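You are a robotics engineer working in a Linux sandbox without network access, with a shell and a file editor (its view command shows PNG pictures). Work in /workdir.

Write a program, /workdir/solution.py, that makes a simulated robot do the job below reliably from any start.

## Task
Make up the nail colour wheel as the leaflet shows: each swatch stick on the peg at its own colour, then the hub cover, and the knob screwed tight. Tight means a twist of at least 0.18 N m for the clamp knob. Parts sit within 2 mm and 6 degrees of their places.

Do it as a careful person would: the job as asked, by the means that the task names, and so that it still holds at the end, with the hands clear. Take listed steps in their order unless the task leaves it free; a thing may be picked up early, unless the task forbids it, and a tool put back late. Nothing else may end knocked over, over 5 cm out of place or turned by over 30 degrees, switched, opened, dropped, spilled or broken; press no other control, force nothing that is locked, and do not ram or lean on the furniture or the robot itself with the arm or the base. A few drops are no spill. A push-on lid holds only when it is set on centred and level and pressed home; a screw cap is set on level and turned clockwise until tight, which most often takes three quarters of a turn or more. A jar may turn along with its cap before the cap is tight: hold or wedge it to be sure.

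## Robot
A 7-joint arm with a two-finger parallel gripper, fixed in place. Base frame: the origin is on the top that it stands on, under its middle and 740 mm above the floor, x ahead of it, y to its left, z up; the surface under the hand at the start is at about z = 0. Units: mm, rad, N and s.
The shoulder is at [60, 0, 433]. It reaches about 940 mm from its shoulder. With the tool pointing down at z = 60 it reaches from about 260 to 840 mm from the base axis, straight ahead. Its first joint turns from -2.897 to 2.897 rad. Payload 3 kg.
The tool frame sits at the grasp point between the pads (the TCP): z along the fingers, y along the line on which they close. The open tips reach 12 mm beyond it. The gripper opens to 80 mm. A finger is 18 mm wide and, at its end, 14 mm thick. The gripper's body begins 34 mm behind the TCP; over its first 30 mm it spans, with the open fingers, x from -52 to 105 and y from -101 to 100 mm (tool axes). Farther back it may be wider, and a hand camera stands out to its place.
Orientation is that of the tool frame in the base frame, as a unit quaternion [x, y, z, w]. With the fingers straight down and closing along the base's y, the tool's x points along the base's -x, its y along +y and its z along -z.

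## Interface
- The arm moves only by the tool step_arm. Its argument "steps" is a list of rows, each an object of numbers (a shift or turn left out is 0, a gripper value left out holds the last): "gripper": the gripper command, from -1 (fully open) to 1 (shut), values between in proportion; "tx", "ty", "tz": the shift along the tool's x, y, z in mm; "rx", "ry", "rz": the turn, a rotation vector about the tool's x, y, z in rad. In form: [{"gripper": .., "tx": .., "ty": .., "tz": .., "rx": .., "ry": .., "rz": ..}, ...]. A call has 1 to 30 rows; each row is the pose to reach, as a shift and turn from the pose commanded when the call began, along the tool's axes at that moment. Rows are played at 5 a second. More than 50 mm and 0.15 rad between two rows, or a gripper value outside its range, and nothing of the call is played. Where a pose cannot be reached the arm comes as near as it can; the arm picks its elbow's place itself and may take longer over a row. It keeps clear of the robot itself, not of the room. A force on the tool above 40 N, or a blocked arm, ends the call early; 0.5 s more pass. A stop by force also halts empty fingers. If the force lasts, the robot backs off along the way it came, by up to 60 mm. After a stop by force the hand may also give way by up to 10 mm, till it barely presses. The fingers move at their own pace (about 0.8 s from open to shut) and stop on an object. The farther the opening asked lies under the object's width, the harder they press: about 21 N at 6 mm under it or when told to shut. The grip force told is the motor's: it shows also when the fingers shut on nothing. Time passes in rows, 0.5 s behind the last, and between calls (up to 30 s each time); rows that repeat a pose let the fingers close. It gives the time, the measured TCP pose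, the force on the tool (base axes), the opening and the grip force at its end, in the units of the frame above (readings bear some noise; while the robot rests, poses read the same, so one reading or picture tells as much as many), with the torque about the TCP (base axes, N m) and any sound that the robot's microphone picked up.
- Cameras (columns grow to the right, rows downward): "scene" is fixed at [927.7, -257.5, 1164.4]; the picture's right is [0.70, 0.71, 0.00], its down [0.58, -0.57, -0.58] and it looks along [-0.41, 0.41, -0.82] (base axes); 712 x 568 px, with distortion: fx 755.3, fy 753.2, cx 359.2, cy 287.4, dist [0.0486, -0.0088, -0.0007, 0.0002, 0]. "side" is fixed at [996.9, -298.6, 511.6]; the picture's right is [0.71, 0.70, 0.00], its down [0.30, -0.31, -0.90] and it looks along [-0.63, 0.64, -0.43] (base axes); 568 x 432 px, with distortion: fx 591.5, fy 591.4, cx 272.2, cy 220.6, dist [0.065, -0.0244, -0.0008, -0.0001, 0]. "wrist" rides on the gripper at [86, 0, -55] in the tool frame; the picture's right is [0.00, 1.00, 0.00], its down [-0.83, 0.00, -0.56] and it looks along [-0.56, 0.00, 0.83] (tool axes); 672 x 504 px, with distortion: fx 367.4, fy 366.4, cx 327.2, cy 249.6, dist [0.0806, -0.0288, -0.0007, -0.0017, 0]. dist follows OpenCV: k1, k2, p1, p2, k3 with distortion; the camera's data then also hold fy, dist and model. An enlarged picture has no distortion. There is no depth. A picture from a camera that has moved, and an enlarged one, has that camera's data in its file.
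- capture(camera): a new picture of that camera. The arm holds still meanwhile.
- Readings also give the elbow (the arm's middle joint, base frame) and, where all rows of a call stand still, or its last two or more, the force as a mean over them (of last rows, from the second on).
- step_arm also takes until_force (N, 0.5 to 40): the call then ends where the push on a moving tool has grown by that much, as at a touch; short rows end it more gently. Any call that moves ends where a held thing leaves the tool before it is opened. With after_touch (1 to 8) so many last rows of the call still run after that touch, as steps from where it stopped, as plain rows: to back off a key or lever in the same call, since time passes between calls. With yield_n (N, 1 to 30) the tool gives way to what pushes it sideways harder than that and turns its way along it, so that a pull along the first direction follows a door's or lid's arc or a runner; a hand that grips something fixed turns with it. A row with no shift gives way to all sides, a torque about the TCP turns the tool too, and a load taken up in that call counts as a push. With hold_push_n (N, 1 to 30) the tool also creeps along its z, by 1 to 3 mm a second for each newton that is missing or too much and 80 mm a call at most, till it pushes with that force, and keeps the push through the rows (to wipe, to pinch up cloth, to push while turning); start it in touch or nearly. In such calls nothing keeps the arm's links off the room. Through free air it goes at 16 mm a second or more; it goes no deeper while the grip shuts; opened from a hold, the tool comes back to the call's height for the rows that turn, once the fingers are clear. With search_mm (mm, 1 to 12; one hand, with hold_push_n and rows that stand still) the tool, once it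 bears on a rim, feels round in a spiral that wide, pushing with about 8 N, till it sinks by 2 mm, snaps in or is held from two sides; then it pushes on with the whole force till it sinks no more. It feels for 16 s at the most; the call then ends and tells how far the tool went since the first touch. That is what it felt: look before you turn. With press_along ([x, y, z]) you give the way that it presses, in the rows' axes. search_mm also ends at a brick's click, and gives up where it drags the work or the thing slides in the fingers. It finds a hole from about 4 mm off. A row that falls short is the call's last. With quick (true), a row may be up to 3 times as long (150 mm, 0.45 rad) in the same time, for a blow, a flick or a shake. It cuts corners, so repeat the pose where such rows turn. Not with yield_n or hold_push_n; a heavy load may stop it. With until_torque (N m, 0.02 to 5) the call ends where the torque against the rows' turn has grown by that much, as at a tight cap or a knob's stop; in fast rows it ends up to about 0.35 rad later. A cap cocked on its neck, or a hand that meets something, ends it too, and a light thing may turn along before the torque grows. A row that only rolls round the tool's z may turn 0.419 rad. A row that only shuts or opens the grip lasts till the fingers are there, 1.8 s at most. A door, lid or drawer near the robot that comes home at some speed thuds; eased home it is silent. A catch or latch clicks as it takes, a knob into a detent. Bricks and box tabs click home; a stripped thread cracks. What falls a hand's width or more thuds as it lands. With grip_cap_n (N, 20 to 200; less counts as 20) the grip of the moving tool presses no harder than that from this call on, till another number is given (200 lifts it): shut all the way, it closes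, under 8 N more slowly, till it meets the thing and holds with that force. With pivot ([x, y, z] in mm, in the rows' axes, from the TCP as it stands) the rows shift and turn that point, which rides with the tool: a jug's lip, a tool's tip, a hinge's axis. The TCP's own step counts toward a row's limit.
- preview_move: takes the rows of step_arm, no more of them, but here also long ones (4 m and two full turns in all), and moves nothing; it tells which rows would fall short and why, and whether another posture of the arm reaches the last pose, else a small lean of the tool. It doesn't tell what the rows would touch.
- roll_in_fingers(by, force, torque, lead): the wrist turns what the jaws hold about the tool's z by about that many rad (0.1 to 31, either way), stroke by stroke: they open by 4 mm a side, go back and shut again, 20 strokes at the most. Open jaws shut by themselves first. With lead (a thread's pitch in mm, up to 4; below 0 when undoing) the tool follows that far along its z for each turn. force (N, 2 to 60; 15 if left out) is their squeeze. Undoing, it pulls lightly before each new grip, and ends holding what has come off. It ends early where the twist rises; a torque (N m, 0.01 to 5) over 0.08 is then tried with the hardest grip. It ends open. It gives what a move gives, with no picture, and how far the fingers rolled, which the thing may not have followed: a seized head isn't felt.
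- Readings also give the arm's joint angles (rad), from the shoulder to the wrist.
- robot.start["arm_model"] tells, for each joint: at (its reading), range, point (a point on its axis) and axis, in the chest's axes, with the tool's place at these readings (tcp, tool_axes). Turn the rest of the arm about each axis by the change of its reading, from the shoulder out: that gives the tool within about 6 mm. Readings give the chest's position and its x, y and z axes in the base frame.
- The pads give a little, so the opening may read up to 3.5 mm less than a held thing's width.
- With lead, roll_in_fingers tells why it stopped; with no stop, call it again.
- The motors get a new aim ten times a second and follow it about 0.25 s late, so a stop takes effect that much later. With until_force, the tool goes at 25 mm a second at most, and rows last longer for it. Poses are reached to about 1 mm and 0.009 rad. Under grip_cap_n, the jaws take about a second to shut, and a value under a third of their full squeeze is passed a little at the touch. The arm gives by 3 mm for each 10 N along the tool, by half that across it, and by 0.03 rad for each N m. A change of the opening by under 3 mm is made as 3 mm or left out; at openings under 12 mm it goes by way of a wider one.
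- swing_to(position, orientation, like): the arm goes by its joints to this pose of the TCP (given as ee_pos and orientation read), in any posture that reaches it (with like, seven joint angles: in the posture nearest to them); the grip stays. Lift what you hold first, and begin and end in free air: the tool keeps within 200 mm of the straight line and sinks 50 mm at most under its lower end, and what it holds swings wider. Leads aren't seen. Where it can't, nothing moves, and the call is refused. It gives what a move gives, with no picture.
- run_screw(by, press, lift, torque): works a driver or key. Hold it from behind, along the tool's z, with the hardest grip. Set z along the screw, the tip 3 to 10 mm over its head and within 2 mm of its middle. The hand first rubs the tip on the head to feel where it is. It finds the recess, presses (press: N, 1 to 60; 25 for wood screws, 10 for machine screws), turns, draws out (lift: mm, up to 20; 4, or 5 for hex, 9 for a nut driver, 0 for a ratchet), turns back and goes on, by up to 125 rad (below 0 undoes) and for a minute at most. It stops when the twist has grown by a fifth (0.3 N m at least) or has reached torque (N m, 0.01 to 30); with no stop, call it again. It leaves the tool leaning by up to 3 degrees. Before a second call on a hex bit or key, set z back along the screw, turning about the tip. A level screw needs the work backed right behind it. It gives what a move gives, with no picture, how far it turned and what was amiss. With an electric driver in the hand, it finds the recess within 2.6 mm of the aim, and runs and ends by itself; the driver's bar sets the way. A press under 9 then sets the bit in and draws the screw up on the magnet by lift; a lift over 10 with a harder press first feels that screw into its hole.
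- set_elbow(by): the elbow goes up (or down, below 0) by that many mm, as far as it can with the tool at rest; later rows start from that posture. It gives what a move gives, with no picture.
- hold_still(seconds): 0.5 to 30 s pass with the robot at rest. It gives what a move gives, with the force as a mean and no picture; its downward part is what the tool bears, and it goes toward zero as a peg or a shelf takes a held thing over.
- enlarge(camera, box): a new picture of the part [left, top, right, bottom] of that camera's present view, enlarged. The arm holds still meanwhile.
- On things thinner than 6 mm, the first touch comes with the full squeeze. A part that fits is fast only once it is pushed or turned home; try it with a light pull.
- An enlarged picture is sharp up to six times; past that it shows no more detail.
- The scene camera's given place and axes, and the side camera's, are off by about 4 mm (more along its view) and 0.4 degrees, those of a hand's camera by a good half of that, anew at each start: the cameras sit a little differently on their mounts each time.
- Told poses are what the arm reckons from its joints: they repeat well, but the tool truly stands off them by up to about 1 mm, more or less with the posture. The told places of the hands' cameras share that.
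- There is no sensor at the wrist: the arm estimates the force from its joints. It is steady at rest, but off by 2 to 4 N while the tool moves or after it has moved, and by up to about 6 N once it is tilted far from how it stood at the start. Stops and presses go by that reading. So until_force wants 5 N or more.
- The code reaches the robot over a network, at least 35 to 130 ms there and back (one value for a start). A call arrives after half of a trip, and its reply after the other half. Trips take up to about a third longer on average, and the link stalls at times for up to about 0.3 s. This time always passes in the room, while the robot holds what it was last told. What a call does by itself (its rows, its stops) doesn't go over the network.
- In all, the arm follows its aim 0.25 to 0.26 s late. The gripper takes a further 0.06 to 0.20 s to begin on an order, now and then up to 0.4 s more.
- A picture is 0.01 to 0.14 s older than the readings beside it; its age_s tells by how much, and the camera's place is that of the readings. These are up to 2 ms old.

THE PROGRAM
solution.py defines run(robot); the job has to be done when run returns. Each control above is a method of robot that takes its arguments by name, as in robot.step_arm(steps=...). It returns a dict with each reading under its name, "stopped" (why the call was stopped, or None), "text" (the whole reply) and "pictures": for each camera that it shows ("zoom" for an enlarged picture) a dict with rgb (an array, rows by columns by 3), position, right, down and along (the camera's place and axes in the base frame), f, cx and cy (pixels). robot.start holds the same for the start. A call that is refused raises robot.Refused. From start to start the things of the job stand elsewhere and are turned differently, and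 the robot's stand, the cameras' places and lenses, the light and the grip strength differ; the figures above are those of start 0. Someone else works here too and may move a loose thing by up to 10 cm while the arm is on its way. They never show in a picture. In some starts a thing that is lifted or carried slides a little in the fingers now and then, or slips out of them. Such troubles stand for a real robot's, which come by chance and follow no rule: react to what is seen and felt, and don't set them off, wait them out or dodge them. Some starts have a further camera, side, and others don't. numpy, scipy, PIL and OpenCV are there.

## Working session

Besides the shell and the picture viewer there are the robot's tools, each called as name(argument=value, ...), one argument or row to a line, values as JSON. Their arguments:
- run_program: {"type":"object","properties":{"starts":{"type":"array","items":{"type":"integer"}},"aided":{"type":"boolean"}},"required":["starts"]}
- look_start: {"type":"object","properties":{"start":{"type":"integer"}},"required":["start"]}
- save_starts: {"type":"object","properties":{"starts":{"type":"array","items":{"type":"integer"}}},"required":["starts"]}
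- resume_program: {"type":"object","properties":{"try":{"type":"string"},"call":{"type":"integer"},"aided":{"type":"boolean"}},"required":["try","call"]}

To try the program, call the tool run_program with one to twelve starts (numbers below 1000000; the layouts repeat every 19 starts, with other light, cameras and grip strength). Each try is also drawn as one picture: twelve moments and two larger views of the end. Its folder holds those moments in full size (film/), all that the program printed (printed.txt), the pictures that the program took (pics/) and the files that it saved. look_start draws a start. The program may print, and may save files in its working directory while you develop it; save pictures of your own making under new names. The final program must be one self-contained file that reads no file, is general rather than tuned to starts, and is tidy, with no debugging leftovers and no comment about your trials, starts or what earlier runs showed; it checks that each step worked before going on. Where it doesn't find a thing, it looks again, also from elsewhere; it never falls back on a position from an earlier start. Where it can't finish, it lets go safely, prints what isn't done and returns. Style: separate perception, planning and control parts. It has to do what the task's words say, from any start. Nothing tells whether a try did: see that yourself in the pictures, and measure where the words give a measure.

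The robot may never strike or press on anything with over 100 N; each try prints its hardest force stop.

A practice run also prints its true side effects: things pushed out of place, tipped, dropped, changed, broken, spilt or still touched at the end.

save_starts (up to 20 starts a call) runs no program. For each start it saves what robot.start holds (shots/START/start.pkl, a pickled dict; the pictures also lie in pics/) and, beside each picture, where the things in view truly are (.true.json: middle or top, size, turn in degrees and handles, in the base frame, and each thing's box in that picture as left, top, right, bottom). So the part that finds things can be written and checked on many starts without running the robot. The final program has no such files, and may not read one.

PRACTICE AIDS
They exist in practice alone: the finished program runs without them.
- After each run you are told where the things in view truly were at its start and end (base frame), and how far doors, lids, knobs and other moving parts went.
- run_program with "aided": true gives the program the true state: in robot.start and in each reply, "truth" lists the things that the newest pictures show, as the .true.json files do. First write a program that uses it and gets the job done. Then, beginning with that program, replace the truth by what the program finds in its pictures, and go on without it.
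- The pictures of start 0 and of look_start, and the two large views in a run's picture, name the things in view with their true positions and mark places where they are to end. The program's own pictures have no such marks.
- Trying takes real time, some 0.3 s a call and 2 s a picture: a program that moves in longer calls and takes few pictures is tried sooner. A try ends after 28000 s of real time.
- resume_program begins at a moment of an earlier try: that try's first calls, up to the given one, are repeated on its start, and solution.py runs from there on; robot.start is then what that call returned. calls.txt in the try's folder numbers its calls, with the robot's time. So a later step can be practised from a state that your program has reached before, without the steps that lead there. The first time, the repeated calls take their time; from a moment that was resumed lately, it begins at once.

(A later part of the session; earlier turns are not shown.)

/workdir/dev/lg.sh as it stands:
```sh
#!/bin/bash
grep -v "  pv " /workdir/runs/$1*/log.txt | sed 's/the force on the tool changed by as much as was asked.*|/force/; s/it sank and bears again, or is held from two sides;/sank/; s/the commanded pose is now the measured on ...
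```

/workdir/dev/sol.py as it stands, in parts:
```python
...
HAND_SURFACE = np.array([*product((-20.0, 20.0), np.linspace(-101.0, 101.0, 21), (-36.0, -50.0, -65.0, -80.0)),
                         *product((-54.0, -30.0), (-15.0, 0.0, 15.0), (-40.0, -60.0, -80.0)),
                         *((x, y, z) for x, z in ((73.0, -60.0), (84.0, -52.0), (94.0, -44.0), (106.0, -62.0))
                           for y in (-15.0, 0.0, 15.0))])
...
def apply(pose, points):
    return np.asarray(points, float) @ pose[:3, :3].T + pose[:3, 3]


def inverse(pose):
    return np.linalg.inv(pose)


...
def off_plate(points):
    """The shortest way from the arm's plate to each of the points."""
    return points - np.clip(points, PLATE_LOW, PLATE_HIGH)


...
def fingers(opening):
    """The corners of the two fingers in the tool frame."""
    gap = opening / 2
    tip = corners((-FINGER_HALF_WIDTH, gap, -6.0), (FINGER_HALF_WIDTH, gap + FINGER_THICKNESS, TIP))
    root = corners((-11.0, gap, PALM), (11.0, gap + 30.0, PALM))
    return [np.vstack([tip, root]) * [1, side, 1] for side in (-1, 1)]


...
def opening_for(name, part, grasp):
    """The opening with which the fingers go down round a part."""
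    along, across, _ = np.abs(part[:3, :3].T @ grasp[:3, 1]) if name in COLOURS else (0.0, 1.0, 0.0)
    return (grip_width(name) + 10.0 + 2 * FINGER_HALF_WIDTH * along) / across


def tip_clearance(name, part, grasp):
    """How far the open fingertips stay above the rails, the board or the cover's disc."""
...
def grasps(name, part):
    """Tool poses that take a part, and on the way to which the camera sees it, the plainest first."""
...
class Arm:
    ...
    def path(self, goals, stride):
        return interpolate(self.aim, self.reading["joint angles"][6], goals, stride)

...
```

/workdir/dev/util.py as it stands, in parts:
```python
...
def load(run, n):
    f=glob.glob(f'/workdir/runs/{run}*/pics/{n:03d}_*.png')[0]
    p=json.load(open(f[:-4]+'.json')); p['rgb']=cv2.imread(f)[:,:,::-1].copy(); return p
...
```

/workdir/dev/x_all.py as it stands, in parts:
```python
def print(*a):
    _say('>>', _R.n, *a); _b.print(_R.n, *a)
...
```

```bash
cd /workdir && dev/lg.sh 026_start6 | grep -n "" | sed -n 1,110p
```

```text
1:  1 spot_wheel [0.83]
2:  1 spot_wheel []
3:  1 spot_wheel [0.62]
4:  3 spot_wheel [0.9]
5:  7 spot_wheel [0.86]
6:  7 fit_empty_wheel [415.5 283.2   2.5] [  0.4  -0.2 100.7] q=0.92 div:0.91 hub:1.00 rim:0.87
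7:  11 spot_wheel [0.86]
8:  11 fit_empty_wheel [412.4 280.8   2.5] [  0.3   0.4 100.7] q=0.93 div:0.91 hub:1.00 rim:0.89
9:  15 spot_wheel [0.86]
10:  15 fit_empty_wheel [414.9 277.8   2.5] [ -0.2   0.3 100.7] q=0.94 div:0.94 hub:1.00 rim:0.88
11:  19 spot_wheel [0.86]
12:  19 fit_empty_wheel [418.  280.3   2.6] [ -0.1  -0.3 100.7] q=0.93 div:0.91 hub:0.99 rim:0.89
13:  grasp red [ -1. -10. -10.] 2.17
14:  41 identify red [228.8 200.7  35.7] [-0.7 -0.3  0.6] [ 0.   0.  -0.1]
15:  pickcol red 0.06 brown +0.09
16:  grasp red [ -0. -10.  -5.] 2.08
17:  51 fit_held [ 0.7 -0.1  0.2] [-0.   0.1 -0.2] q=1.00 end:1.00 hol:1.00 nai:1.00 roo:1.00 sid:1.00
18:  51 track_wheel [-0.2  0.4  0.1] [ 0.  0. -0.]
19:  53 fit_held [-0.5 -0.5  0.2] [-0.1  0.1  0.1] q=0.97 hol:1.00 nai:0.89 roo:1.00 sid:1.00
20:  53 track_wheel [-0.1 -0.3 -0.1] [ 0.  0. -0.]
21:  59 track_wheel [ 0.   0.  -0.1] [0. 0. 0.]
22:  59 fit_seated red q=1.00 nai:1.00 roo:1.00 sid:1.00
23:  59 sits_right True red 0.05 orange +0.17
24:  66 identify orange [623.3 321.2  35.7] [-0.2  0.2  0.3] [ 0.  0. -0.]
25:  pickcol orange 0.05 red +0.10
26:  76 fit_held [ 0.7 -0.1 -0.4] [ 0.3 -0.2  0.2] q=1.00 end:1.00 hol:1.00 nai:1.00 roo:1.00 sid:1.00
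27:  76 track_wheel [0.5 0.2 0.1] [0. 0. 0.]
28:  78 fit_held [-0.   0.2 -0.2] [-0.2 -0.  -0.4] q=1.00 end:1.00 hol:1.00 nai:1.00 roo:1.00 sid:1.00
29:  78 track_wheel [ 0.1  0.1 -0.1] [ 0.  0. -0.]
30:  84 track_wheel [-0.1  0.  -0. ] [0. 0. 0.]
31:  84 fit_seated orange q=1.00 nai:1.00 roo:1.00 sid:1.00
32:  84 sits_right True orange 0.04 red +0.19
33:  91 identify yellow [248.3 312.9  35.1] [-0.5  0.4  0.6] [0.  0.  0.1]
34:  pickcol yellow 0.04 orange +0.27
35:  101 fit_held [0.8 0.3 0.2] [ 0.2 -0.2  0. ] q=0.96 end:1.00 hol:0.93 nai:0.89 roo:1.00 sid:1.00
36:  101 track_wheel [-0.2 -0.2  0. ] [ 0.  0. -0.]
37:  103 fit_held [ 0.2 -0.1  0.2] [ 0.1  0.1 -0. ] q=1.00 end:1.00 hol:1.00 nai:1.00 roo:1.00 sid:1.00
38:  103 track_wheel [ 0.2 -0.1 -0. ] [ 0.  0. -0.]
39:  109 track_wheel [0.1 0.2 0.1] [0. 0. 0.]
40:  109 fit_seated yellow q=1.00 nai:1.00 roo:1.00 sid:1.00
41:  109 sits_right True yellow 0.04 orange +0.28
42:>> 111 green: it is out of reach
43:>> 130 green: it is out of reach
44:  grasp green [ -0. -20.   0.] 2.07
45:  153 identify green [222.3 163.3  35.6] [-1.7 -0.2  1. ] [ 0.   0.  -0.3]
46:  pickcol green 0.16 black +0.09
47:  grasp green [  0. -20.  -0.] 2.07
48:  164 fit_held [1.3 0.  7.5] [ 0.5 12.1 -0. ] q=1.00 end:1.00 hol:1.00 nai:1.00 roo:1.00
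49:  164 track_wheel [ 0.1 -0.3 -0.2] [ 0.  0. -0.]
50:>> 164 green: it is held at too steep a slant
51:   [170 353s step_arm] [227.6, 316.2, 44.2] F=[-1.8, 0.5, -1.6] T=[0.17, -0.17, -0.03] w=9.1 row 5: force 
52:  181 identify_askew green [251.9 312.5  34.8] [  0.4   1.6 169.9] q=0.93 end:1.00 hol:1.00 nai:0.98 roo:1.00 sid:0.79
53:  192 fit_held [0.9 0.5 1.2] [ 0.1  0.2 -0.1] q=0.96 end:1.00 hol:0.86 nai:1.00 roo:1.00 sid:1.00
54:  192 track_wheel [-0.1  0.1  0.4] [0. 0. 0.]
55:  194 fit_held [ 0.1  0.1 -0.2] [ 0.  -0.1 -0.1] q=1.00 end:1.00 hol:1.00 nai:1.00 roo:1.00 sid:1.00
56:  194 track_wheel [ 0.  -0.1 -0.3] [0. 0. 0.]
57:  200 track_wheel [0.  0.  0.3] [0. 0. 0.]
58:  200 fit_seated green q=0.94 nai:0.83 roo:1.00 sid:1.00
59:  200 sits_right True green 0.06 teal +0.17
60:  207 identify teal [639.6 395.3  35.8] [-0.7  0.1  1. ] [ 0.   0.  -0.3]
61:  pickcol teal 0.03 grey +0.29
62:  215 fit_held [0.1 0.7 0.2] [-0.1  0.2  0.2] q=0.98 end:1.00 hol:0.93 nai:1.00 roo:1.00 sid:1.00
63:  215 track_wheel [ 0.1 -0.2 -0.1] [0. 0. 0.]
64:  217 fit_held [-0.2 -0.1 -0.1] [ 0.  -0.1 -0.1] q=1.00 end:1.00 hol:1.00 nai:1.00 roo:1.00 sid:1.00
65:  217 track_wheel [-0.2 -0.  -0.1] [0. 0. 0.]
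66:  223 track_wheel [ 0.2  0.1 -0. ] [ 0.  0. -0.]
67:  223 fit_seated teal q=0.95 nai:0.87 roo:1.00 sid:1.00
68:  223 sits_right True teal 0.03 grey +0.30
69:  228 identify blue [607.1 246.8  35.2] [-0.4  0.3  0.7] [ 0.  0. -0.]
70:  pickcol blue 0.01 purple +0.24
71:  238 fit_held [-0.   0.7  0.3] [-0.1 -0.1 -0. ] q=1.00 end:1.00 hol:1.00 nai:1.00 roo:1.00 sid:1.00
72:  238 track_wheel [-0.2  0.  -0. ] [0. 0. 0.]
73:  240 fit_held [-0.6  0.6  1.1] [-0.   0.4  0. ] q=1.00 end:1.00 hol:1.00 nai:1.00 roo:1.00 sid:1.00
74:  240 track_wheel [ 0.1 -0.4  0.1] [ 0.  0. -0.]
75:   [242 445s step_arm] [454.9, 234.3, 35.7] F=[-2.5, 0.7, 0.9] T=[0.09, -0.29, 0.02] w=9.1 row 4: force 
76:   [243 450s step_arm] [452.7, 233.6, 29.2] F=[-1.1, 1.8, -1.3] T=[-0.02, -0.13, 0.0] w=9.1 row 5: sank   | 
77:  247 track_wheel [-0.   1.4 -0.1] [ 0.   0.  -0.4]
78:  247 fit_seated blue q=0.95 nai:0.87 roo:1.00 sid:1.00
79:  247 sits_right True blue 0.01 purple +0.25
80:  255 identify purple [242.2 275.6  35.6] [-1.3  0.6  0.8] [ 0.   0.  -0.1]
81:  pickcol purple 0.01 blue +0.17
82:  266 fit_held [ 0.1  0.7 -0.6] [-0.   3.1 -0.1] q=0.96 end:1.00 hol:0.86 nai:1.00 roo:1.00 sid:1.00
83:  266 track_wheel [-0.1  0.  -0.1] [0. 0. 0.]
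84:  268 fit_held [0.2 0.5 0.4] [-0.5 -0.1 -0.4] q=1.00 end:1.00 hol:1.00 nai:1.00 roo:1.00 sid:1.00
85:  268 track_wheel [-0.2 -0.4  0.3] [0. 0. 0.]
86:  274 track_wheel [ 0.1  0.2 -0.1] [ 0.  0. -0.]
87:  274 fit_seated purple q=0.97 nai:0.91 roo:1.00 sid:1.00
88:  274 sits_right True purple 0.02 blue +0.14
89:  281 identify pink [598.7 209.9  35.8] [-0.4  0.6  1.2] [0.  0.  0.1]
90:  pickcol pink 0.02 white +0.28
91:   miss 291 [62.4 -2.3 -2.1] [-0.7 -0.9 27.6] [413.2 283.7 102. ] 3.78 [-2.056, -0.522, 2.848, 2.452, 0.59, 0.241, -3.637]
92:>> 291 pink: the arm did not get there: out of reach
93:   miss 294 [62.6 -2.5 -3.6] [-0.6 -0.3 27.2] [413.1 283.9 103.5] 3.78 [-2.063, -0.515, 2.855, 2.457, 0.595, 0.229, -3.649]
94:>> 294 pink: the arm did not get there: out of reach
95:   [300 543s step_arm] [626.9, 203.4, 39.8] F=[-3.0, 0.1, 0.4] T=[0.06, -0.28, 0.12] w=9.1 row 8: force 
96:  311 identify_askew pink [599.3 210.   34.8] [ -3.6  -0.  -12.4] q=0.99 end:1.00 hol:1.00 nai:1.00 roo:1.00 sid:0.97
97:   miss 321 [63.1 -2.2 -1.3] [-0.5 -1.1 27.5] [413.5 284.3 101.6] 3.78 [-2.063, -0.522, 2.855, 2.45, 0.595, 0.237, -3.644]
98:>> 321 pink: the arm did not get there: out of reach
99:   miss 324 [62.1 -2.5 -3.3] [-0.5 -1.1 27.6] [412.9 283.4 103.6] 3.78 [-2.058, -0.515, 2.848, 2.456, 0.593, 0.241, -3.641]
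100:>> 324 pink: the arm did not get there: out of reach
101:   [330 594s step_arm] [627.4, 204.0, 42.1] F=[-1.1, -0.2, 0.4] T=[0.04, -0.18, 0.05] w=8.7 row 8: force 
102:  341 identify_askew pink [598.6 211.1  37.1] [ -2.4   0.9 -12.4] q=0.98 end:1.00 hol:1.00 nai:1.00 roo:1.00 sid:0.93
103:   miss 351 [63.6 -2.8 -2.4] [-0.5 -0.4 27.2] [413.  284.6 101.6] 3.78 [-2.065, -0.522, 2.857, 2.452, 0.585, 0.234, -3.636]
104:>> 351 pink: the arm did not get there: out of reach
105:   miss 354 [63.2 -1.8 -4.4] [-0.5 -0.4 27.4] [413.8 283.8 103.6] 3.78 [-2.059, -0.517, 2.85, 2.454, 0.581, 0.239, -3.634]
106:>> 354 pink: the arm did not get there: out of reach
107:   [360 644s step_arm] [627.4, 203.5, 43.5] F=[-3.7, 1.1, 1.0] T=[0.0, -0.33, 0.02] w=8.7 row 8: force 
108:  371 identify_askew pink [600.1 210.3  35. ] [ -0.4  -0.3 -12.7] q=0.99 end:1.00 hol:1.00 nai:1.00 roo:1.00 sid:0.96
109:   miss 381 [62.4 -2.6 -0.9] [-0.4 -0.  29.1] [412.8 283.5 100.8] 3.78 [-2.066, -0.524, 2.861, 2.454, 0.62, 0.225, -3.637]
110:>> 381 pink: the arm did not get there: out of reach
```

```bash
cd /workdir && dev/lg.sh 026_start1/ 2>/dev/null | head -5; grep -v "  pv " runs/026_start1/log.txt | cut -c1-260 | sed -n '/^ *19[0-9] /,/^>> 247/p' | head -40; grep -v "  pv " runs/026_start1/log.txt | cut -c1-260 | sed -n '/^>> 459/,/^ *520/p' | head -40; cat dev/dbg.py
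```

```text
  190 identify purple [473.8  41.   35.2] [-1.1  0.5  0.6] [0. 0. 0.]
  pickcol purple 0.04 blue +0.17
  201 fit_held [-0.4  0.5 -0.3] [-0.4 -0.4  0.1] q=1.00 end:1.00 hol:1.00 nai:1.00 roo:1.00 sid:1.00
  201 track_wheel [0.5 0.5 0.2] [ 0.  0. -0.]
  203 fit_held [ 0.1 -0.3  0.3] [ 0.1  0.1 -0. ] q=1.00 end:1.00 hol:1.00 nai:1.00 roo:1.00 sid:1.00
  203 track_wheel [-0.6  0.1  0. ] [0. 0. 0.]
   [205 338s step_arm] [271.6, -122.8, 35.1] F=[2.8, 0.4, -0.5] T=[0.05, 0.24, 0.09] w=9.2 row 5: the force on the tool changed by as much as was asked; the commanded pose now lies on the row's line, as far along as the tool got  | 
   [206 352s step_arm] [268.9, -122.4, 28.7] F=[1.2, -0.3, -0.6] T=[0.14, 0.21, -0.07] w=9.2 row 5: it sank and bears again, or is held from two sides; the commanded pose is now the measured one  | 
  210 track_wheel [-1.9  0.1  0.1] [ 0.   0.  -0.4]
  210 fit_seated purple q=0.87 nai:0.92 roo:1.00 sid:0.79
  210 sits_right True purple 0.02 blue +0.16
  grasp pink [ 10.  39. -29.] -0.69
  219 identify pink [ 138.3 -142.2   35.1] [ 1.2 -0.   0.4] [0.  0.  0.1]
  pickcol pink 0.02 white +0.31
  grasp pink [ 10.  39. -29.] -0.68
   [222 380s step_arm] [112.1, -170.1, 45.9] F=[2.6, -2.1, 1.7] T=[0.19, 0.36, 0.22] w=33.1 row 4: the force on the tool changed by as much as was asked; the commanded pose now lies on the row's line, as far along as the tool got  | 
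>> 223 pink: the fingers met something beside it
  grasp pink [ 10.  39. -29.] -0.68
  231 identify_askew pink [ 138.6 -142.1   35.4] [  -0.4   -0.9 -140.5] q=0.99 end:1.00 hol:1.00 nai:1.00 roo:1.00 sid:0.96
  grasp pink [ 10.  39. -29.] -0.68
   [234 398s step_arm] [112.3, -170.7, 45.8] F=[1.9, -0.7, -0.4] T=[0.29, 0.18, 0.22] w=33.1 row 4: the force on the tool changed by as much as was asked; the commanded pose now lies on the row's line, as far along as the tool got  | 
>> 235 pink: the fingers met something beside it
  grasp pink [ 10.  39. -29.] -0.68
  243 identify_askew pink [ 138.4 -141.8   34.3] [  -1.3    0.  -140.4] q=0.99 end:1.00 hol:1.00 nai:1.00 roo:1.00 sid:0.96
  grasp pink [ 10.  39. -29.] -0.69
   [246 414s step_arm] [113.3, -169.3, 45.4] F=[-0.5, -0.2, 0.0] T=[0.17, 0.01, 0.11] w=33.1 row 4: the force on the tool changed by as much as was asked; the commanded pose now lies on the row's line, as far along as the tool got  | 
>> 247 pink: the fingers met something beside it
>> 459 pink: the fingers met something beside it
  grasp pink [ 10.  39. -29.] -0.67
  467 identify_askew pink [ 138.3 -142.3   35.4] [  -1.9    3.6 -140.3] q=0.96 end:0.80 hol:1.00 nai:1.00 roo:1.00 sid:0.96
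  grasp pink [  6.  40. -30.] -0.64
   [470 762s step_arm] [114.0, -164.7, 40.0] F=[1.4, -1.2, 0.3] T=[0.42, 0.1, 0.08] w=33.3 row 6: the force on the tool changed by as much as was asked; the commanded pose now lies on the row's line, as far along as the tool got  | 
>> 473 pink: it is held at too steep a slant
  490 identify_askew pink [544.9  10.   34.9] [-2.1 -1.7 67.4] q=0.94 end:1.00 hol:1.00 nai:1.00 roo:1.00 sid:0.79
  500 fit_held [-0.6 -0.1 -0.2] [ 0.8 -0.1  0.2] q=1.00 end:1.00 hol:1.00 nai:1.00 roo:1.00 sid:1.00
  500 track_wheel [0.3 0.5 0.2] [0. 0. 0.]
  502 fit_held [-0.3 -0.1  0.2] [0.5 0.1 0.1] q=1.00 end:1.00 hol:1.00 nai:1.00 roo:1.00 sid:1.00
  502 track_wheel [-0.3  0.2 -0.3] [0. 0. 0.]
  508 track_wheel [ 0.3 -0.   0.2] [ 0.  0. -0.]
  508 fit_seated pink q=1.00 nai:1.00 roo:1.00 sid:1.00
  508 sits_right True pink 0.02 brown +0.28
  513 track_wheel [-0.9 -0.7  0.1] [ 0.  0. -0.]
  518 track_wheel [ 0.5  0.3 -0.1] [0. 0. 0.]
  518 fit_seated red q=0.93 nai:1.00 roo:0.80 sid:0.93
  518 fit_seated orange q=0.94 nai:1.00 roo:1.00 sid:0.87
  518 fit_seated yellow q=0.83 nai:1.00 roo:0.90 sid:0.66
  518 fit_seated green q=0.91 nai:0.92 roo:1.00 sid:0.86
  518 fit_seated teal q=0.83 nai:0.98 roo:0.50 sid:0.84
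  518 fit_seated blue q=0.87 nai:0.98 roo:0.50 sid:0.93
  518 fit_seated purple q=0.92 nai:1.00 roo:0.80 sid:0.90
  518 fit_seated brown q=0.84 nai:1.00 roo:0.90 sid:0.69
  518 fit_seated black q=0.96 nai:0.97 roo:1.00 sid:0.93
  518 fit_seated grey q=0.87 nai:1.00 roo:1.00 sid:0.72
  518 fit_seated white q=0.93 nai:0.96 roo:0.80 sid:0.96
  518 fit_seated pink q=0.87 nai:1.00 roo:0.90 sid:0.75
  525 identify cover [515.2 190.8  40.9] [-2.5 -1.3  1.1] [0. 0. 0.]
  535 fit_held [0.  0.2 0.7] [-0.1  0.   0. ] q=0.84 bor:1.00 bos:0.80 dis:0.75
  535 track_wheel [-0.4 -0.1  0.2] [0. 0. 0.]
  537 fit_held [ 0.3 -0.2 -0.2] [-0.1 -0.  -0. ] q=0.77 bor:1.00 bos:0.60 dis:0.69
  537 track_wheel [-0.1 -0.1 -0.1] [0. 0. 0.]
  543 track_wheel [ 0.1  0.1 -0.1] [ 0.  0. -0.]
  543 fit_seated cover q=0.82 bos:0.90 dis:0.79
  543 sits_right True cover
  550 identify knob [  67.1 -297.5   39.9] [-1.5 -0.2  0.8] [0. 0. 0.]
  560 fit_held [0.6 0.2 0.1] [-0.1 -0.6  0. ] q=0.97 ski:1.00 top:0.94
  560 track_wheel [ 0. -0.  0.] [ 0.  0. -0.]
  562 fit_held [-0.1 -0.3 -0.3] [ 0.2 -0.3 -0. ] q=0.97 ski:1.00 top:0.94

import pickle as _pk, builtins as _b, time as _time
np.set_printoptions(suppress=True, linewidth=200)
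_LOG = []; _TXT = []
def _say(*a): _TXT.append(" ".join(map(str, a)))
def _p6(P, ref=None):
    d = difference(np.eye(4) if ref is None else ref, P)
    return f"{d[:3].round(1)} {np.degrees(d[3:]).round(1)}"
def _sup(f): return f"q={f.quality:.2f} " + " ".join(f"{k[:3]}:{v:.2f}" for k, v in f.support.items())
class _Robot:
    def __init__(s, r): s._r = r; s.start = r.start; s.Refused = r.Refused; s.n = 0; s.truth = None; s.last = r.start; s.job = None
    def __getattr__(s, name):
        def call(**kw):
            s.n += 1
            r = getattr(s._r, name)(**kw)
            if r.get('truth'): s.truth = r['truth']
            if name in ('capture', 'enlarge'):
                j = s.job; pic = dict(list(r['pictures'].values())[0]); pic['rgb'] = np.asarray(pic['rgb'], np.uint8)
                _LOG.append(dict(n=s.n, pic=pic, reading={k: v for k, v in s.last.items() if k != 'pictures'}, truth=r.get('truth'),
                                 wheel=j.wheel, held=j.held, seated=list(j.seated), parts=dict(j.parts)))
            elif name == 'preview_move':
                if 'every row' not in r['text']: _say('   pv', s.n, r['text'][17:170])
            else:
                s.last = r
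                t = r['text'].split('time_s')[0].strip().replace('\n', ' ')
                if r.get('stopped') or 'sound' in r or name not in ('step_arm', 'set_elbow') or t:
                    _say(f"   [{s.n} {r['time_s']:.0f}s {name}] {r['ee_pos']} F={r['force']} T={r['ft_torque']} w={r['width']} {(r.get('stopped') or '')[11:150]} {r.get('sound','')} | {t[:250]}")
            return r
        return call
def _wrapf(name, show):
    f = globals()[name]
    def g(*a, **k):
        r = f(*a, **k); _say(f"  {_R.n} {name}", show(r, *a)); return r
    globals()[name] = g
_wrapf('fit_held', lambda r, v, s, hand, held: _p6(r.pose, hand @ held) + ' ' + _sup(r))
_wrapf('fit_seated', lambda r, v, name, w: name + ' ' + _sup(r))
_wrapf('track_wheel', lambda r, v, g, s: None if r is None else _p6(r, g))
_wrapf('identify', lambda r, v, name, last: f"{name} " + ('None' if r is None else f"{r[:3,3].round(1)} {_p6(r, last[name])}"))
_wrapf('fit_empty_wheel', lambda r, *a: f"{_p6(r.pose)} {_sup(r)}")
def print(*a): _say('>>', _R.n, *a); _b.print(_R.n, *a)
_Job = Job
class Job(_Job):
    def __init__(s, robot):
        global _R
        _R = _Robot(robot); _R.job = s
        super().__init__(_R)
def _dump():
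    j = _R.job
    open('log.txt', 'w').write("\n".join(_TXT) + "\n")
    _pk.dump(dict(log=_LOG, mount=j.arm.mount, wheel=j.wheel, parts=j.parts, homes=j.homes, seated=j.seated, open_space=j.open_space), open('out.pkl', 'wb'))
_cg = _Job.choose_grasp
def _choose(s, name):
    g = _cg(s, name); d = difference(plain_grasp(name, s.parts[name]), g)
    if np.abs(d[3:5]).max() > 0.01 or (name in COLOURS and abs(d[5]) > 0.01): _say('  grasp', name, np.degrees(d[3:]).round(0), round(twist(g), 2))
    return g
Job.choose_grasp = _choose
_wrapf('identify_askew', lambda r, v, name, *a: f"{name} " + ('None' if r is None else f"{_p6(r.pose)} {_sup(r)}"))
_note = Arm.note
def _note2(s, reading, aim):
    r = _note(s, reading, aim)
    if not r and not reading['stopped']: _say('   miss', _R.n, _p6(s.pose, aim), s.pose[:3, 3], round(twist(aim), 2), reading['joint angles'])
    return r
Arm.note = _note2
_wrapf('knob_gap', lambda r, *a: r and round(r, 2))
_wrapf('find_wheel', lambda r, v, g, s: None if r is None else _p6(r, g))
_wrapf('spot_wheel', lambda r, *a: [round(x[0], 2) for x in r])
```

```bash
cd /workdir && python3 -c "
import pickle
o=pickle.load(open('runs/026_start6/out.pkl','rb'))
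for l in o['log'][:62]:
    r=l['reading']; print(l['n'], r['ee_pos'], r['joint angles'], r['elbow'])
"; grep "  pv " runs/026_start6/log.txt | cut -c1-200 | head; sed -n 108,135p runs/026_start6/calls.txt | cut -c1-200
```

```text
3 [347.8, 293.4, 353.9] [0.487, -0.183, 0.229, 2.452, 0.26, 1.115, 0.56] [70.0, 26.1, 757.9]
7 [406.3, 291.1, 117.3] [0.578, 0.438, 0.086, 2.505, -0.183, 0.206, 1.728] [231.1, 120.0, 683.9]
11 [407.2, 276.8, 120.3] [0.225, 0.456, 0.333, 2.501, -0.627, 0.253, 0.464] [257.9, 72.9, 683.0]
15 [418.7, 272.5, 120.4] [0.065, 0.496, 0.45, 2.466, -0.766, 0.305, -1.035] [272.9, 50.1, 676.0]
19 [422.7, 284.6, 119.9] [-0.066, 0.562, 0.586, 2.414, -0.911, 0.384, -2.494] [289.1, 30.8, 664.0]
23 [395.5, 258.8, 285.3] [0.068, -0.105, 0.602, 2.58, 0.063, 0.726, -3.466] [91.0, 49.1, 754.1]
25 [383.5, 285.3, 284.7] [0.058, -0.091, 0.658, 2.569, 0.176, 0.71, -2.459] [92.9, 52.0, 754.0]
27 [400.8, 310.3, 284.8] [0.035, -0.03, 0.693, 2.532, 0.168, 0.616, -1.391] [112.0, 55.0, 751.1]
29 [431.5, 307.4, 285.0] [0.021, 0.017, 0.667, 2.501, 0.021, 0.553, -0.272] [129.8, 51.9, 748.1]
31 [443.3, 279.1, 285.0] [0.016, 0.0, 0.621, 2.513, -0.096, 0.576, 0.827] [125.9, 48.8, 749.1]
33 [424.6, 255.7, 285.1] [0.005, -0.066, 0.628, 2.56, -0.066, 0.648, 1.84] [106.0, 49.1, 753.1]
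41 [210.7, 206.1, 98.2] [0.45, 0.356, 0.276, 2.991, -0.262, -0.065, -2.162] [216.0, 101.0, 702.0]
51 [405.0, 337.9, 99.8] [0.557, 0.545, 0.223, 2.428, 0.377, 0.094, -1.389] [248.1, 138.2, 661.8]
53 [403.6, 336.6, 51.9] [0.529, 0.698, 0.243, 2.37, 0.36, -0.003, -1.408] [278.1, 150.9, 623.8]
59 [404.0, 334.0, 100.2] [0.504, 0.545, 0.258, 2.442, 0.344, 0.084, -1.379] [253.0, 131.0, 661.9]
66 [651.9, 314.5, 99.6] [0.84, 0.927, -0.386, 1.641, 0.508, 0.674, 0.41] [283.0, 200.9, 561.9]
76 [434.9, 336.6, 99.1] [0.66, 0.564, 0.054, 2.32, -0.113, 0.262, -0.419] [245.8, 150.0, 656.0]
78 [434.1, 336.4, 52.0] [0.691, 0.698, 0.023, 2.265, -0.136, 0.178, -0.393] [264.2, 171.0, 622.3]
84 [434.1, 336.6, 100.4] [0.653, 0.559, 0.061, 2.321, -0.131, 0.269, -0.405] [246.0, 147.9, 657.1]
91 [219.4, 317.7, 98.8] [1.03, 0.403, -0.031, 2.756, -0.464, -0.019, -1.501] [165.0, 169.9, 691.0]
101 [460.7, 320.0, 99.7] [0.887, 0.585, -0.164, 2.285, 0.332, 0.291, -0.286] [224.1, 179.1, 652.1]
103 [459.5, 318.9, 51.5] [0.846, 0.717, -0.115, 2.227, 0.353, 0.213, -0.293] [246.2, 195.1, 616.9]
109 [459.8, 319.2, 99.9] [0.913, 0.586, -0.187, 2.285, 0.347, 0.297, -0.286] [220.1, 181.9, 650.9]
116 [382.9, 156.0, 285.0] [-1.407, 1.005, 1.808, 2.704, -1.119, 1.237, -3.21] [181.0, -239.9, 619.1]
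118 [288.5, 245.4, 285.1] [-1.26, 0.796, 1.932, 2.796, -0.86, 0.993, -2.0] [196.0, -172.1, 675.0]
120 [318.5, 372.3, 284.9] [-0.756, 0.339, 1.656, 2.536, -0.419, 0.668, -1.145] [188.0, -8.0, 732.8]
122 [443.6, 409.4, 284.6] [-0.117, 0.36, 0.934, 2.21, -0.398, 0.684, -0.258] [224.2, 48.0, 712.1]
124 [537.4, 320.3, 284.8] [-0.045, 0.309, 0.646, 2.166, -0.33, 0.677, 0.534] [221.1, 42.0, 714.1]
126 [508.2, 193.5, 284.6] [-0.075, 0.052, 0.494, 2.443, -0.166, 0.632, 1.306] [152.0, 32.1, 745.0]
135 [473.1, 318.7, 284.4] [-0.649, 0.742, 1.384, 2.187, -0.834, 1.077, -2.459] [288.0, -71.1, 656.0]
137 [474.1, 248.5, 284.7] [-0.937, 0.513, 1.454, 2.382, -0.611, 0.838, -1.679] [223.1, -83.0, 703.9]
139 [414.2, 213.2, 285.1] [-1.496, 0.377, 1.941, 2.677, -0.483, 0.627, -0.724] [143.0, -82.8, 738.0]
141 [353.2, 246.9, 284.6] [-1.78, 0.33, 2.403, 2.803, -0.447, 0.546, 0.48] [105.0, -55.1, 752.0]
143 [351.5, 317.4, 285.6] [-1.623, 0.131, 2.45, 2.62, -0.276, 0.623, 1.564] [114.0, 19.0, 754.9]
145 [412.1, 353.0, 285.2] [-1.065, -0.351, 1.864, 2.334, 0.4, 0.805, 2.07] [66.0, 153.0, 721.9]
153 [214.1, 164.5, 94.8] [-1.532, -0.41, 2.513, 2.868, 1.435, 0.56, -3.412] [101.1, 188.9, 695.9]
164 [471.9, 291.5, 99.3] [-1.478, -0.913, 2.372, 2.248, 1.805, 0.297, -0.78] [91.0, 290.1, 579.0]
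178 [225.4, 316.9, 106.5] [-1.119, -0.524, 2.496, 2.641, 1.365, 0.312, -2.88] [11.0, 215.0, 674.0]
181 [217.3, 272.3, 125.9] [-1.072, -0.393, 2.443, 2.784, 1.381, 0.253, -2.936] [21.1, 182.9, 701.3]
192 [474.2, 292.3, 99.6] [-1.545, -0.897, 2.278, 2.203, 1.236, 0.681, -0.37] [116.2, 282.1, 587.9]
194 [472.5, 290.7, 50.2] [-1.628, -0.988, 2.388, 2.136, 1.332, 0.63, -0.428] [133.9, 293.0, 557.1]
200 [472.8, 291.1, 99.9] [-1.543, -0.895, 2.276, 2.208, 1.237, 0.681, -0.38] [115.1, 282.1, 589.3]
207 [668.5, 388.9, 99.4] [-2.094, -1.166, 2.487, 1.337, 0.792, 0.902, 0.403] [262.0, 249.0, 498.0]
215 [471.7, 261.0, 100.5] [-1.784, -0.71, 2.487, 2.29, 1.04, 0.475, 0.178] [163.0, 239.0, 630.1]
217 [471.5, 260.3, 51.8] [-1.838, -0.845, 2.567, 2.21, 1.21, 0.447, 0.072] [178.0, 260.1, 591.1]
223 [471.8, 260.2, 100.5] [-1.665, -0.785, 2.374, 2.276, 1.166, 0.56, 0.11] [142.1, 258.9, 614.9]
228 [635.6, 239.7, 97.7] [-2.124, -0.939, 2.501, 1.815, 0.857, 0.691, 0.096] [255.9, 224.0, 566.0]
238 [454.6, 235.4, 100.5] [-1.768, -0.679, 2.475, 2.368, 1.115, 0.449, 0.611] [159.1, 233.8, 638.0]
240 [453.9, 234.2, 51.4] [-1.819, -0.826, 2.552, 2.283, 1.297, 0.442, 0.489] [172.9, 258.9, 596.9]
247 [451.5, 233.8, 99.7] [-1.66, -0.737, 2.386, 2.368, 1.225, 0.503, 0.553] [139.0, 250.9, 627.1]
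255 [211.9, 281.4, 98.5] [-1.449, -0.442, 2.831, 2.705, 1.456, 0.127, -3.012] [60.0, 208.0, 685.1]
266 [424.5, 221.6, 99.2] [-1.41, -0.874, 2.192, 2.433, 1.452, 0.682, 0.979] [83.0, 281.1, 599.1]
268 [423.7, 221.1, 53.5] [-1.463, -1.0, 2.299, 2.356, 1.534, 0.649, 0.965] [88.9, 300.9, 557.0]
274 [423.9, 222.2, 99.8] [-1.379, -0.897, 2.185, 2.429, 1.405, 0.67, 1.035] [73.9, 284.0, 593.1]
281 [627.7, 202.9, 98.2] [-2.143, -0.902, 2.494, 1.895, 0.881, 0.66, 0.014] [258.1, 216.2, 577.2]
308 [627.4, 203.1, 99.8] [-2.122, -0.913, 2.47, 1.894, 0.909, 0.679, -0.003] [254.9, 220.0, 575.0]
311 [636.9, 247.7, 119.4] [-2.082, -0.916, 2.452, 1.815, 0.848, 0.74, 0.112] [246.9, 227.1, 574.9]
338 [626.7, 203.6, 101.4] [-2.122, -0.901, 2.478, 1.906, 0.908, 0.654, -0.01] [254.1, 219.1, 578.1]
341 [635.9, 248.2, 121.6] [-2.065, -0.913, 2.442, 1.829, 0.866, 0.726, 0.096] [243.9, 229.1, 577.0]
368 [627.2, 203.4, 103.9] [-2.126, -0.895, 2.477, 1.904, 0.888, 0.667, 0.016] [254.9, 217.0, 579.8]
371 [637.1, 247.4, 123.8] [-2.072, -0.909, 2.443, 1.822, 0.848, 0.738, 0.119] [244.8, 227.0, 576.9]
398 [225.7, 355.9, 98.6] [-1.133, -0.59, 2.512, 2.541, 1.281, 0.353, -2.763] [5.9, 229.9, 658.9]
108 189.3 s step_arm
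109 189.3 s capture
110 191.2 s step_arm
111 192.1 s set_elbow
112 193.5 s step_arm
113 194.4 s set_elbow
114 199.4 s step_arm
115 205.0 s step_arm
116 205.1 s capture
117 212.4 s step_arm
118 212.4 s capture
119 220.7 s step_arm
120 220.8 s capture
121 227.8 s step_arm
122 227.9 s capture
123 235.5 s step_arm
124 235.6 s capture
125 243.1 s step_arm
126 243.1 s capture
127 249.3 s step_arm
128 250.2 s set_elbow
129 252.4 s step_arm
130 253.3 s set_elbow
131 254.7 s step_arm
132 255.6 s set_elbow
133 260.5 s step_arm
134 264.5 s step_arm
135 264.6 s capture
```

```bash
cd /workdir && ls runs/026_start1/film runs/026_start1/pics | head -40; python3 -c "
import pickle
o=pickle.load(open('runs/026_start1/out.pkl','rb'))
for l in o['log']:
    if 210<=l['n']<=250: r=l['reading']; print(l['n'], r['ee_pos'], r['joint angles'], r['elbow'])
"; sed -n 218,226p runs/026_start1/calls.txt | cut -c1-300
```

```text
runs/026_start1/film:
00_0s.png
01_43s.png
02_90s.png
03_135s.png
04_187s.png
05_261s.png
06_326s.png
07_464s.png
08_642s.png
09_793s.png
10_927s.png
11_1083s.png

runs/026_start1/pics:
000_scene.json
000_scene.png
000_side.json
000_side.png
000_wrist.json
000_wrist.png
004_wrist.json
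004_wrist.png
009_wrist.json
009_wrist.png
014_wrist.json
014_wrist.png
019_wrist.json
019_wrist.png
024_wrist.json
024_wrist.png
029_wrist.json
029_wrist.png
032_wrist.json
032_wrist.png
035_wrist.json
035_wrist.png
038_wrist.json
038_wrist.png
041_wrist.json
210 [293.1, -136.2, 99.7] [-0.862, 0.408, 0.021, 2.728, -1.936, 0.009, -2.443] [191.9, -151.2, 690.1]
219 [101.5, -199.6, 83.3] [-1.133, 0.452, -0.278, 2.759, 0.696, 0.724, -0.204] [128.0, -198.9, 683.2]
228 [101.1, -200.2, 84.4] [-1.114, 0.45, -0.293, 2.761, 0.698, 0.726, -0.204] [131.0, -197.7, 683.0]
231 [139.6, -228.5, 99.2] [-1.056, 0.407, -0.278, 2.7, 0.679, 0.798, -0.084] [138.0, -182.9, 692.3]
240 [100.9, -199.1, 84.9] [-1.122, 0.442, -0.286, 2.77, 0.707, 0.714, -0.211] [129.1, -196.0, 684.8]
243 [139.2, -227.1, 101.2] [-1.059, 0.393, -0.274, 2.714, 0.681, 0.785, -0.084] [136.1, -179.9, 695.2]
218 376.3 s step_arm
219 376.5 s capture
220 377.6 s preview_move
221 378.9 s step_arm
222 380.3 s step_arm
223 381.8 s step_arm
224 384.8 s step_arm
225 385.8 s set_elbow
226 386.1 s preview_move
```

```bash
cd /workdir && cat dev/util.py dev/t_room.py; cat > dev/t_pink.py <<'E'
import sys,pickle; sys.path.insert(0,'dev')
from sol import *
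np.set_printoptions(suppress=True,linewidth=200,precision=1)
o=pickle.load(open('runs/026_start1/out.pkl','rb'))
part=o['homes']['pink']
g=next(grasps('pink',part))
print(g[:3,3], opening_for('pink',part,g), tip_clearance('pink',part,g))
for pos in ([112.1,-170.1,45.9],[114.0,-164.7,40.0],g[:3,3]):
    P=g.copy(); P[:3,3]=pos
    pts=apply(P,HAND_SURFACE); d=np.linalg.norm(off_plate(pts),axis=1)
    print('plate',d.min(),HAND_SURFACE[d.argmin()],'low',pts[:,2].min(),HAND_SURFACE[pts[:,2].argmin()],pts[pts[:,2].argmin()])
    for f in fingers(33.1): print(apply(inverse(part)@P,f[:8]).T)
E
python3 dev/t_pink.py
```

```text
import pickle, numpy as np, cv2
def sheet(ims, cols, path, names=None, scale=1.0):
    out=[]
    h=max(i.shape[0] for i in ims); w=max(i.shape[1] for i in ims)
    for k,i in enumerate(ims):
        c=np.zeros((h,w,3),np.uint8); c[:i.shape[0],:i.shape[1]]=i[:,:,::-1]
        if scale!=1: c=cv2.resize(c,None,fx=scale,fy=scale,interpolation=cv2.INTER_AREA)
        if names: cv2.putText(c,str(names[k]),(5,20),0,0.6,(0,255,255),2)
        out.append(c)
    while len(out)%cols: out.append(out[0]*0)
    cv2.imwrite(path,np.vstack([np.hstack(out[i:i+cols]) for i in range(0,len(out),cols)]))
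import json, glob, os
def load(run, n):
    f=glob.glob(f'/workdir/runs/{run}*/pics/{n:03d}_*.png')[0]
    p=json.load(open(f[:-4]+'.json')); p['rgb']=cv2.imread(f)[:,:,::-1].copy(); return p
def draw(view, outline, pose, im=None, clear=None, k=1):
    import sol
    im=view.image.astype(np.uint8).copy() if im is None else im
    m=sol.match_edges(view,outline,pose,1.1,clear); e=m.errors(view,pose)
    for p,f,r in zip(view.project(sol.apply(pose,m.edges.point)),m.found,e):
        cv2.circle(im,tuple(int(round(x)) for x in p),k,(0,255,0) if f and abs(r)<0.45 else (255,0,0),-1)
    return im
def overlay(v,items,box,k=3,gain=1.0,extra=None):
    """items: (outline,pose,clear)"""
    import sol
    x0,y0,x1,y1=box
    im=cv2.resize(np.clip(v.image[y0:y1,x0:x1]*gain,0,255).astype(np.uint8),None,fx=k,fy=k,interpolation=cv2.INTER_CUBIC)
    P=lambda q: tuple(int(round(x)) for x in (q-[x0,y0]+0.5)*k-0.5)
    for outline,p,clear in items:
        m=sol.match_edges(v if clear is None else clear,outline,p,1.2); e=m.errors(p)
        for q,f,r,s in zip(v.project(sol.apply(p,m.edges.point)),m.found,e,m.scale):
            cv2.circle(im,P(q),2 if k>1 else 1,(0,255,0) if f and abs(r)<max(0.45,0.9/s) else (255,0,0),-1)
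    if extra is not None:
        for q in v.project(extra): cv2.circle(im,P(q),1,(0,128,255),-1)
    return im
def entry(o,n):
    import sol
    l=[l for l in o['log'] if l['n']==n][0]; r=l['reading']
    H=sol.frame(r['ee_pos'],sol.Rotation.from_quat(r['orientation']).as_rotvec())
    v=sol.View(l['pic'],o['mount']); v=v.without([sol.apply(H,f) for f in sol.fingers(r['width'])],0.3)
    return v,H,l
np.set_printoptions(suppress=True,linewidth=200)
def p6(P,ref=np.eye(4)):
    import sol
    d=sol.difference(ref,P); return f"{d[:3].round(2)} {np.degrees(d[3:]).round(2)}"
import pickle,numpy as np,sys,time
sys.path.insert(0,'/workdir/dev')
from sol import *
np.set_printoptions(suppress=True,linewidth=200)
L=pickle.load(open('/workdir/dev/layouts.pkl','rb'))
for lay in L:
    s=[]
    for name,(_,c,y) in zip(SHAPES,L[lay][1:]):
        part=level((c[0],c[1],35),np.radians(y))@frame((-38.6,0,0)) if name in COLOURS else level((c[0],c[1],40.8 if name=='cover' else 39.7))
        t=time.time(); g=next(grasps(name,part),None); t=time.time()-t
        if g is None: s.append(name+' NONE'); continue
        ax=g[:3,1]; roll=np.degrees(np.arcsin(ax[2])); lean=np.degrees(lean_of(inverse(g)@part)); skew=np.degrees(wrap(np.arctan2(ax[1],ax[0])-np.pi/2-(heading(part) if name in COLOURS else azimuth(c))))
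        if abs(roll)+abs(lean)+abs(skew)>1: s.append(f"{name} s{skew:.0f} r{roll:.0f} l{lean:.0f} z{g[2,3]:.1f} o{opening_for(name,part,g):.0f} {t:.1f}s")
    print(lay,' | '.join(s))
[ 114.6 -164.3   37.7] 33.39393956992795 2.6186448541072735
plate 12.057053543792989 [  20. -101.  -36.] low 41.83124680168601 [-54. -15. -40.] [  74.6 -227.7   41.8]
[[ 55.6  45.6  62.6  52.6  43.6  33.6  50.6  40.6]
 [ -4.1  -9.9 -16.2 -22.  -11.  -16.8 -23.1 -28.9]
 [  9.6  -4.2   9.6  -4.2  21.2   7.4  21.2   7.4]]
[[39.  29.  32.  22.  27.1 17.1 20.1 10.1]
 [24.5 18.8 36.7 30.9 17.6 11.9 29.8 24. ]
 [ 9.6 -4.2  9.6 -4.2 21.2  7.4 21.2  7.4]]
plate 6.657053543792983 [  20. -101.  -36.] low 35.93124680168601 [-54. -15. -40.] [  76.5 -222.3   35.9]
[[ 50.7  40.7  57.7  47.7  38.7  28.7  45.7  35.7]
 [ -7.1 -12.9 -19.2 -25.  -14.  -19.8 -26.1 -31.9]
 [  3.7 -10.1   3.7 -10.1  15.3   1.5  15.3   1.5]]
[[ 34.1  24.1  27.1  17.1  22.2  12.2  15.2   5.2]
 [ 21.6  15.8  33.7  27.9  14.7   8.9  26.8  21. ]
 [  3.7 -10.1   3.7 -10.1  15.3   1.5  15.3   1.5]]
plate 6.21327258245077 [  20. -101.  -36.] low 33.63551390664447 [-54. -15. -40.] [  77.1 -221.8   33.6]
[[ 49.9  39.9  56.9  46.9  38.   28.   45.   35. ]
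 [ -7.  -12.8 -19.2 -24.9 -13.9 -19.7 -26.  -31.8]
 [  1.4 -12.4   1.4 -12.4  13.   -0.8  13.   -0.8]]
[[ 33.4  23.4  26.4  16.4  21.4  11.4  14.4   4.4]
 [ 21.6  15.9  33.8  28.   14.7   9.   26.9  21.1]
 [  1.4 -12.4   1.4 -12.4  13.   -0.8  13.   -0.8]]
```

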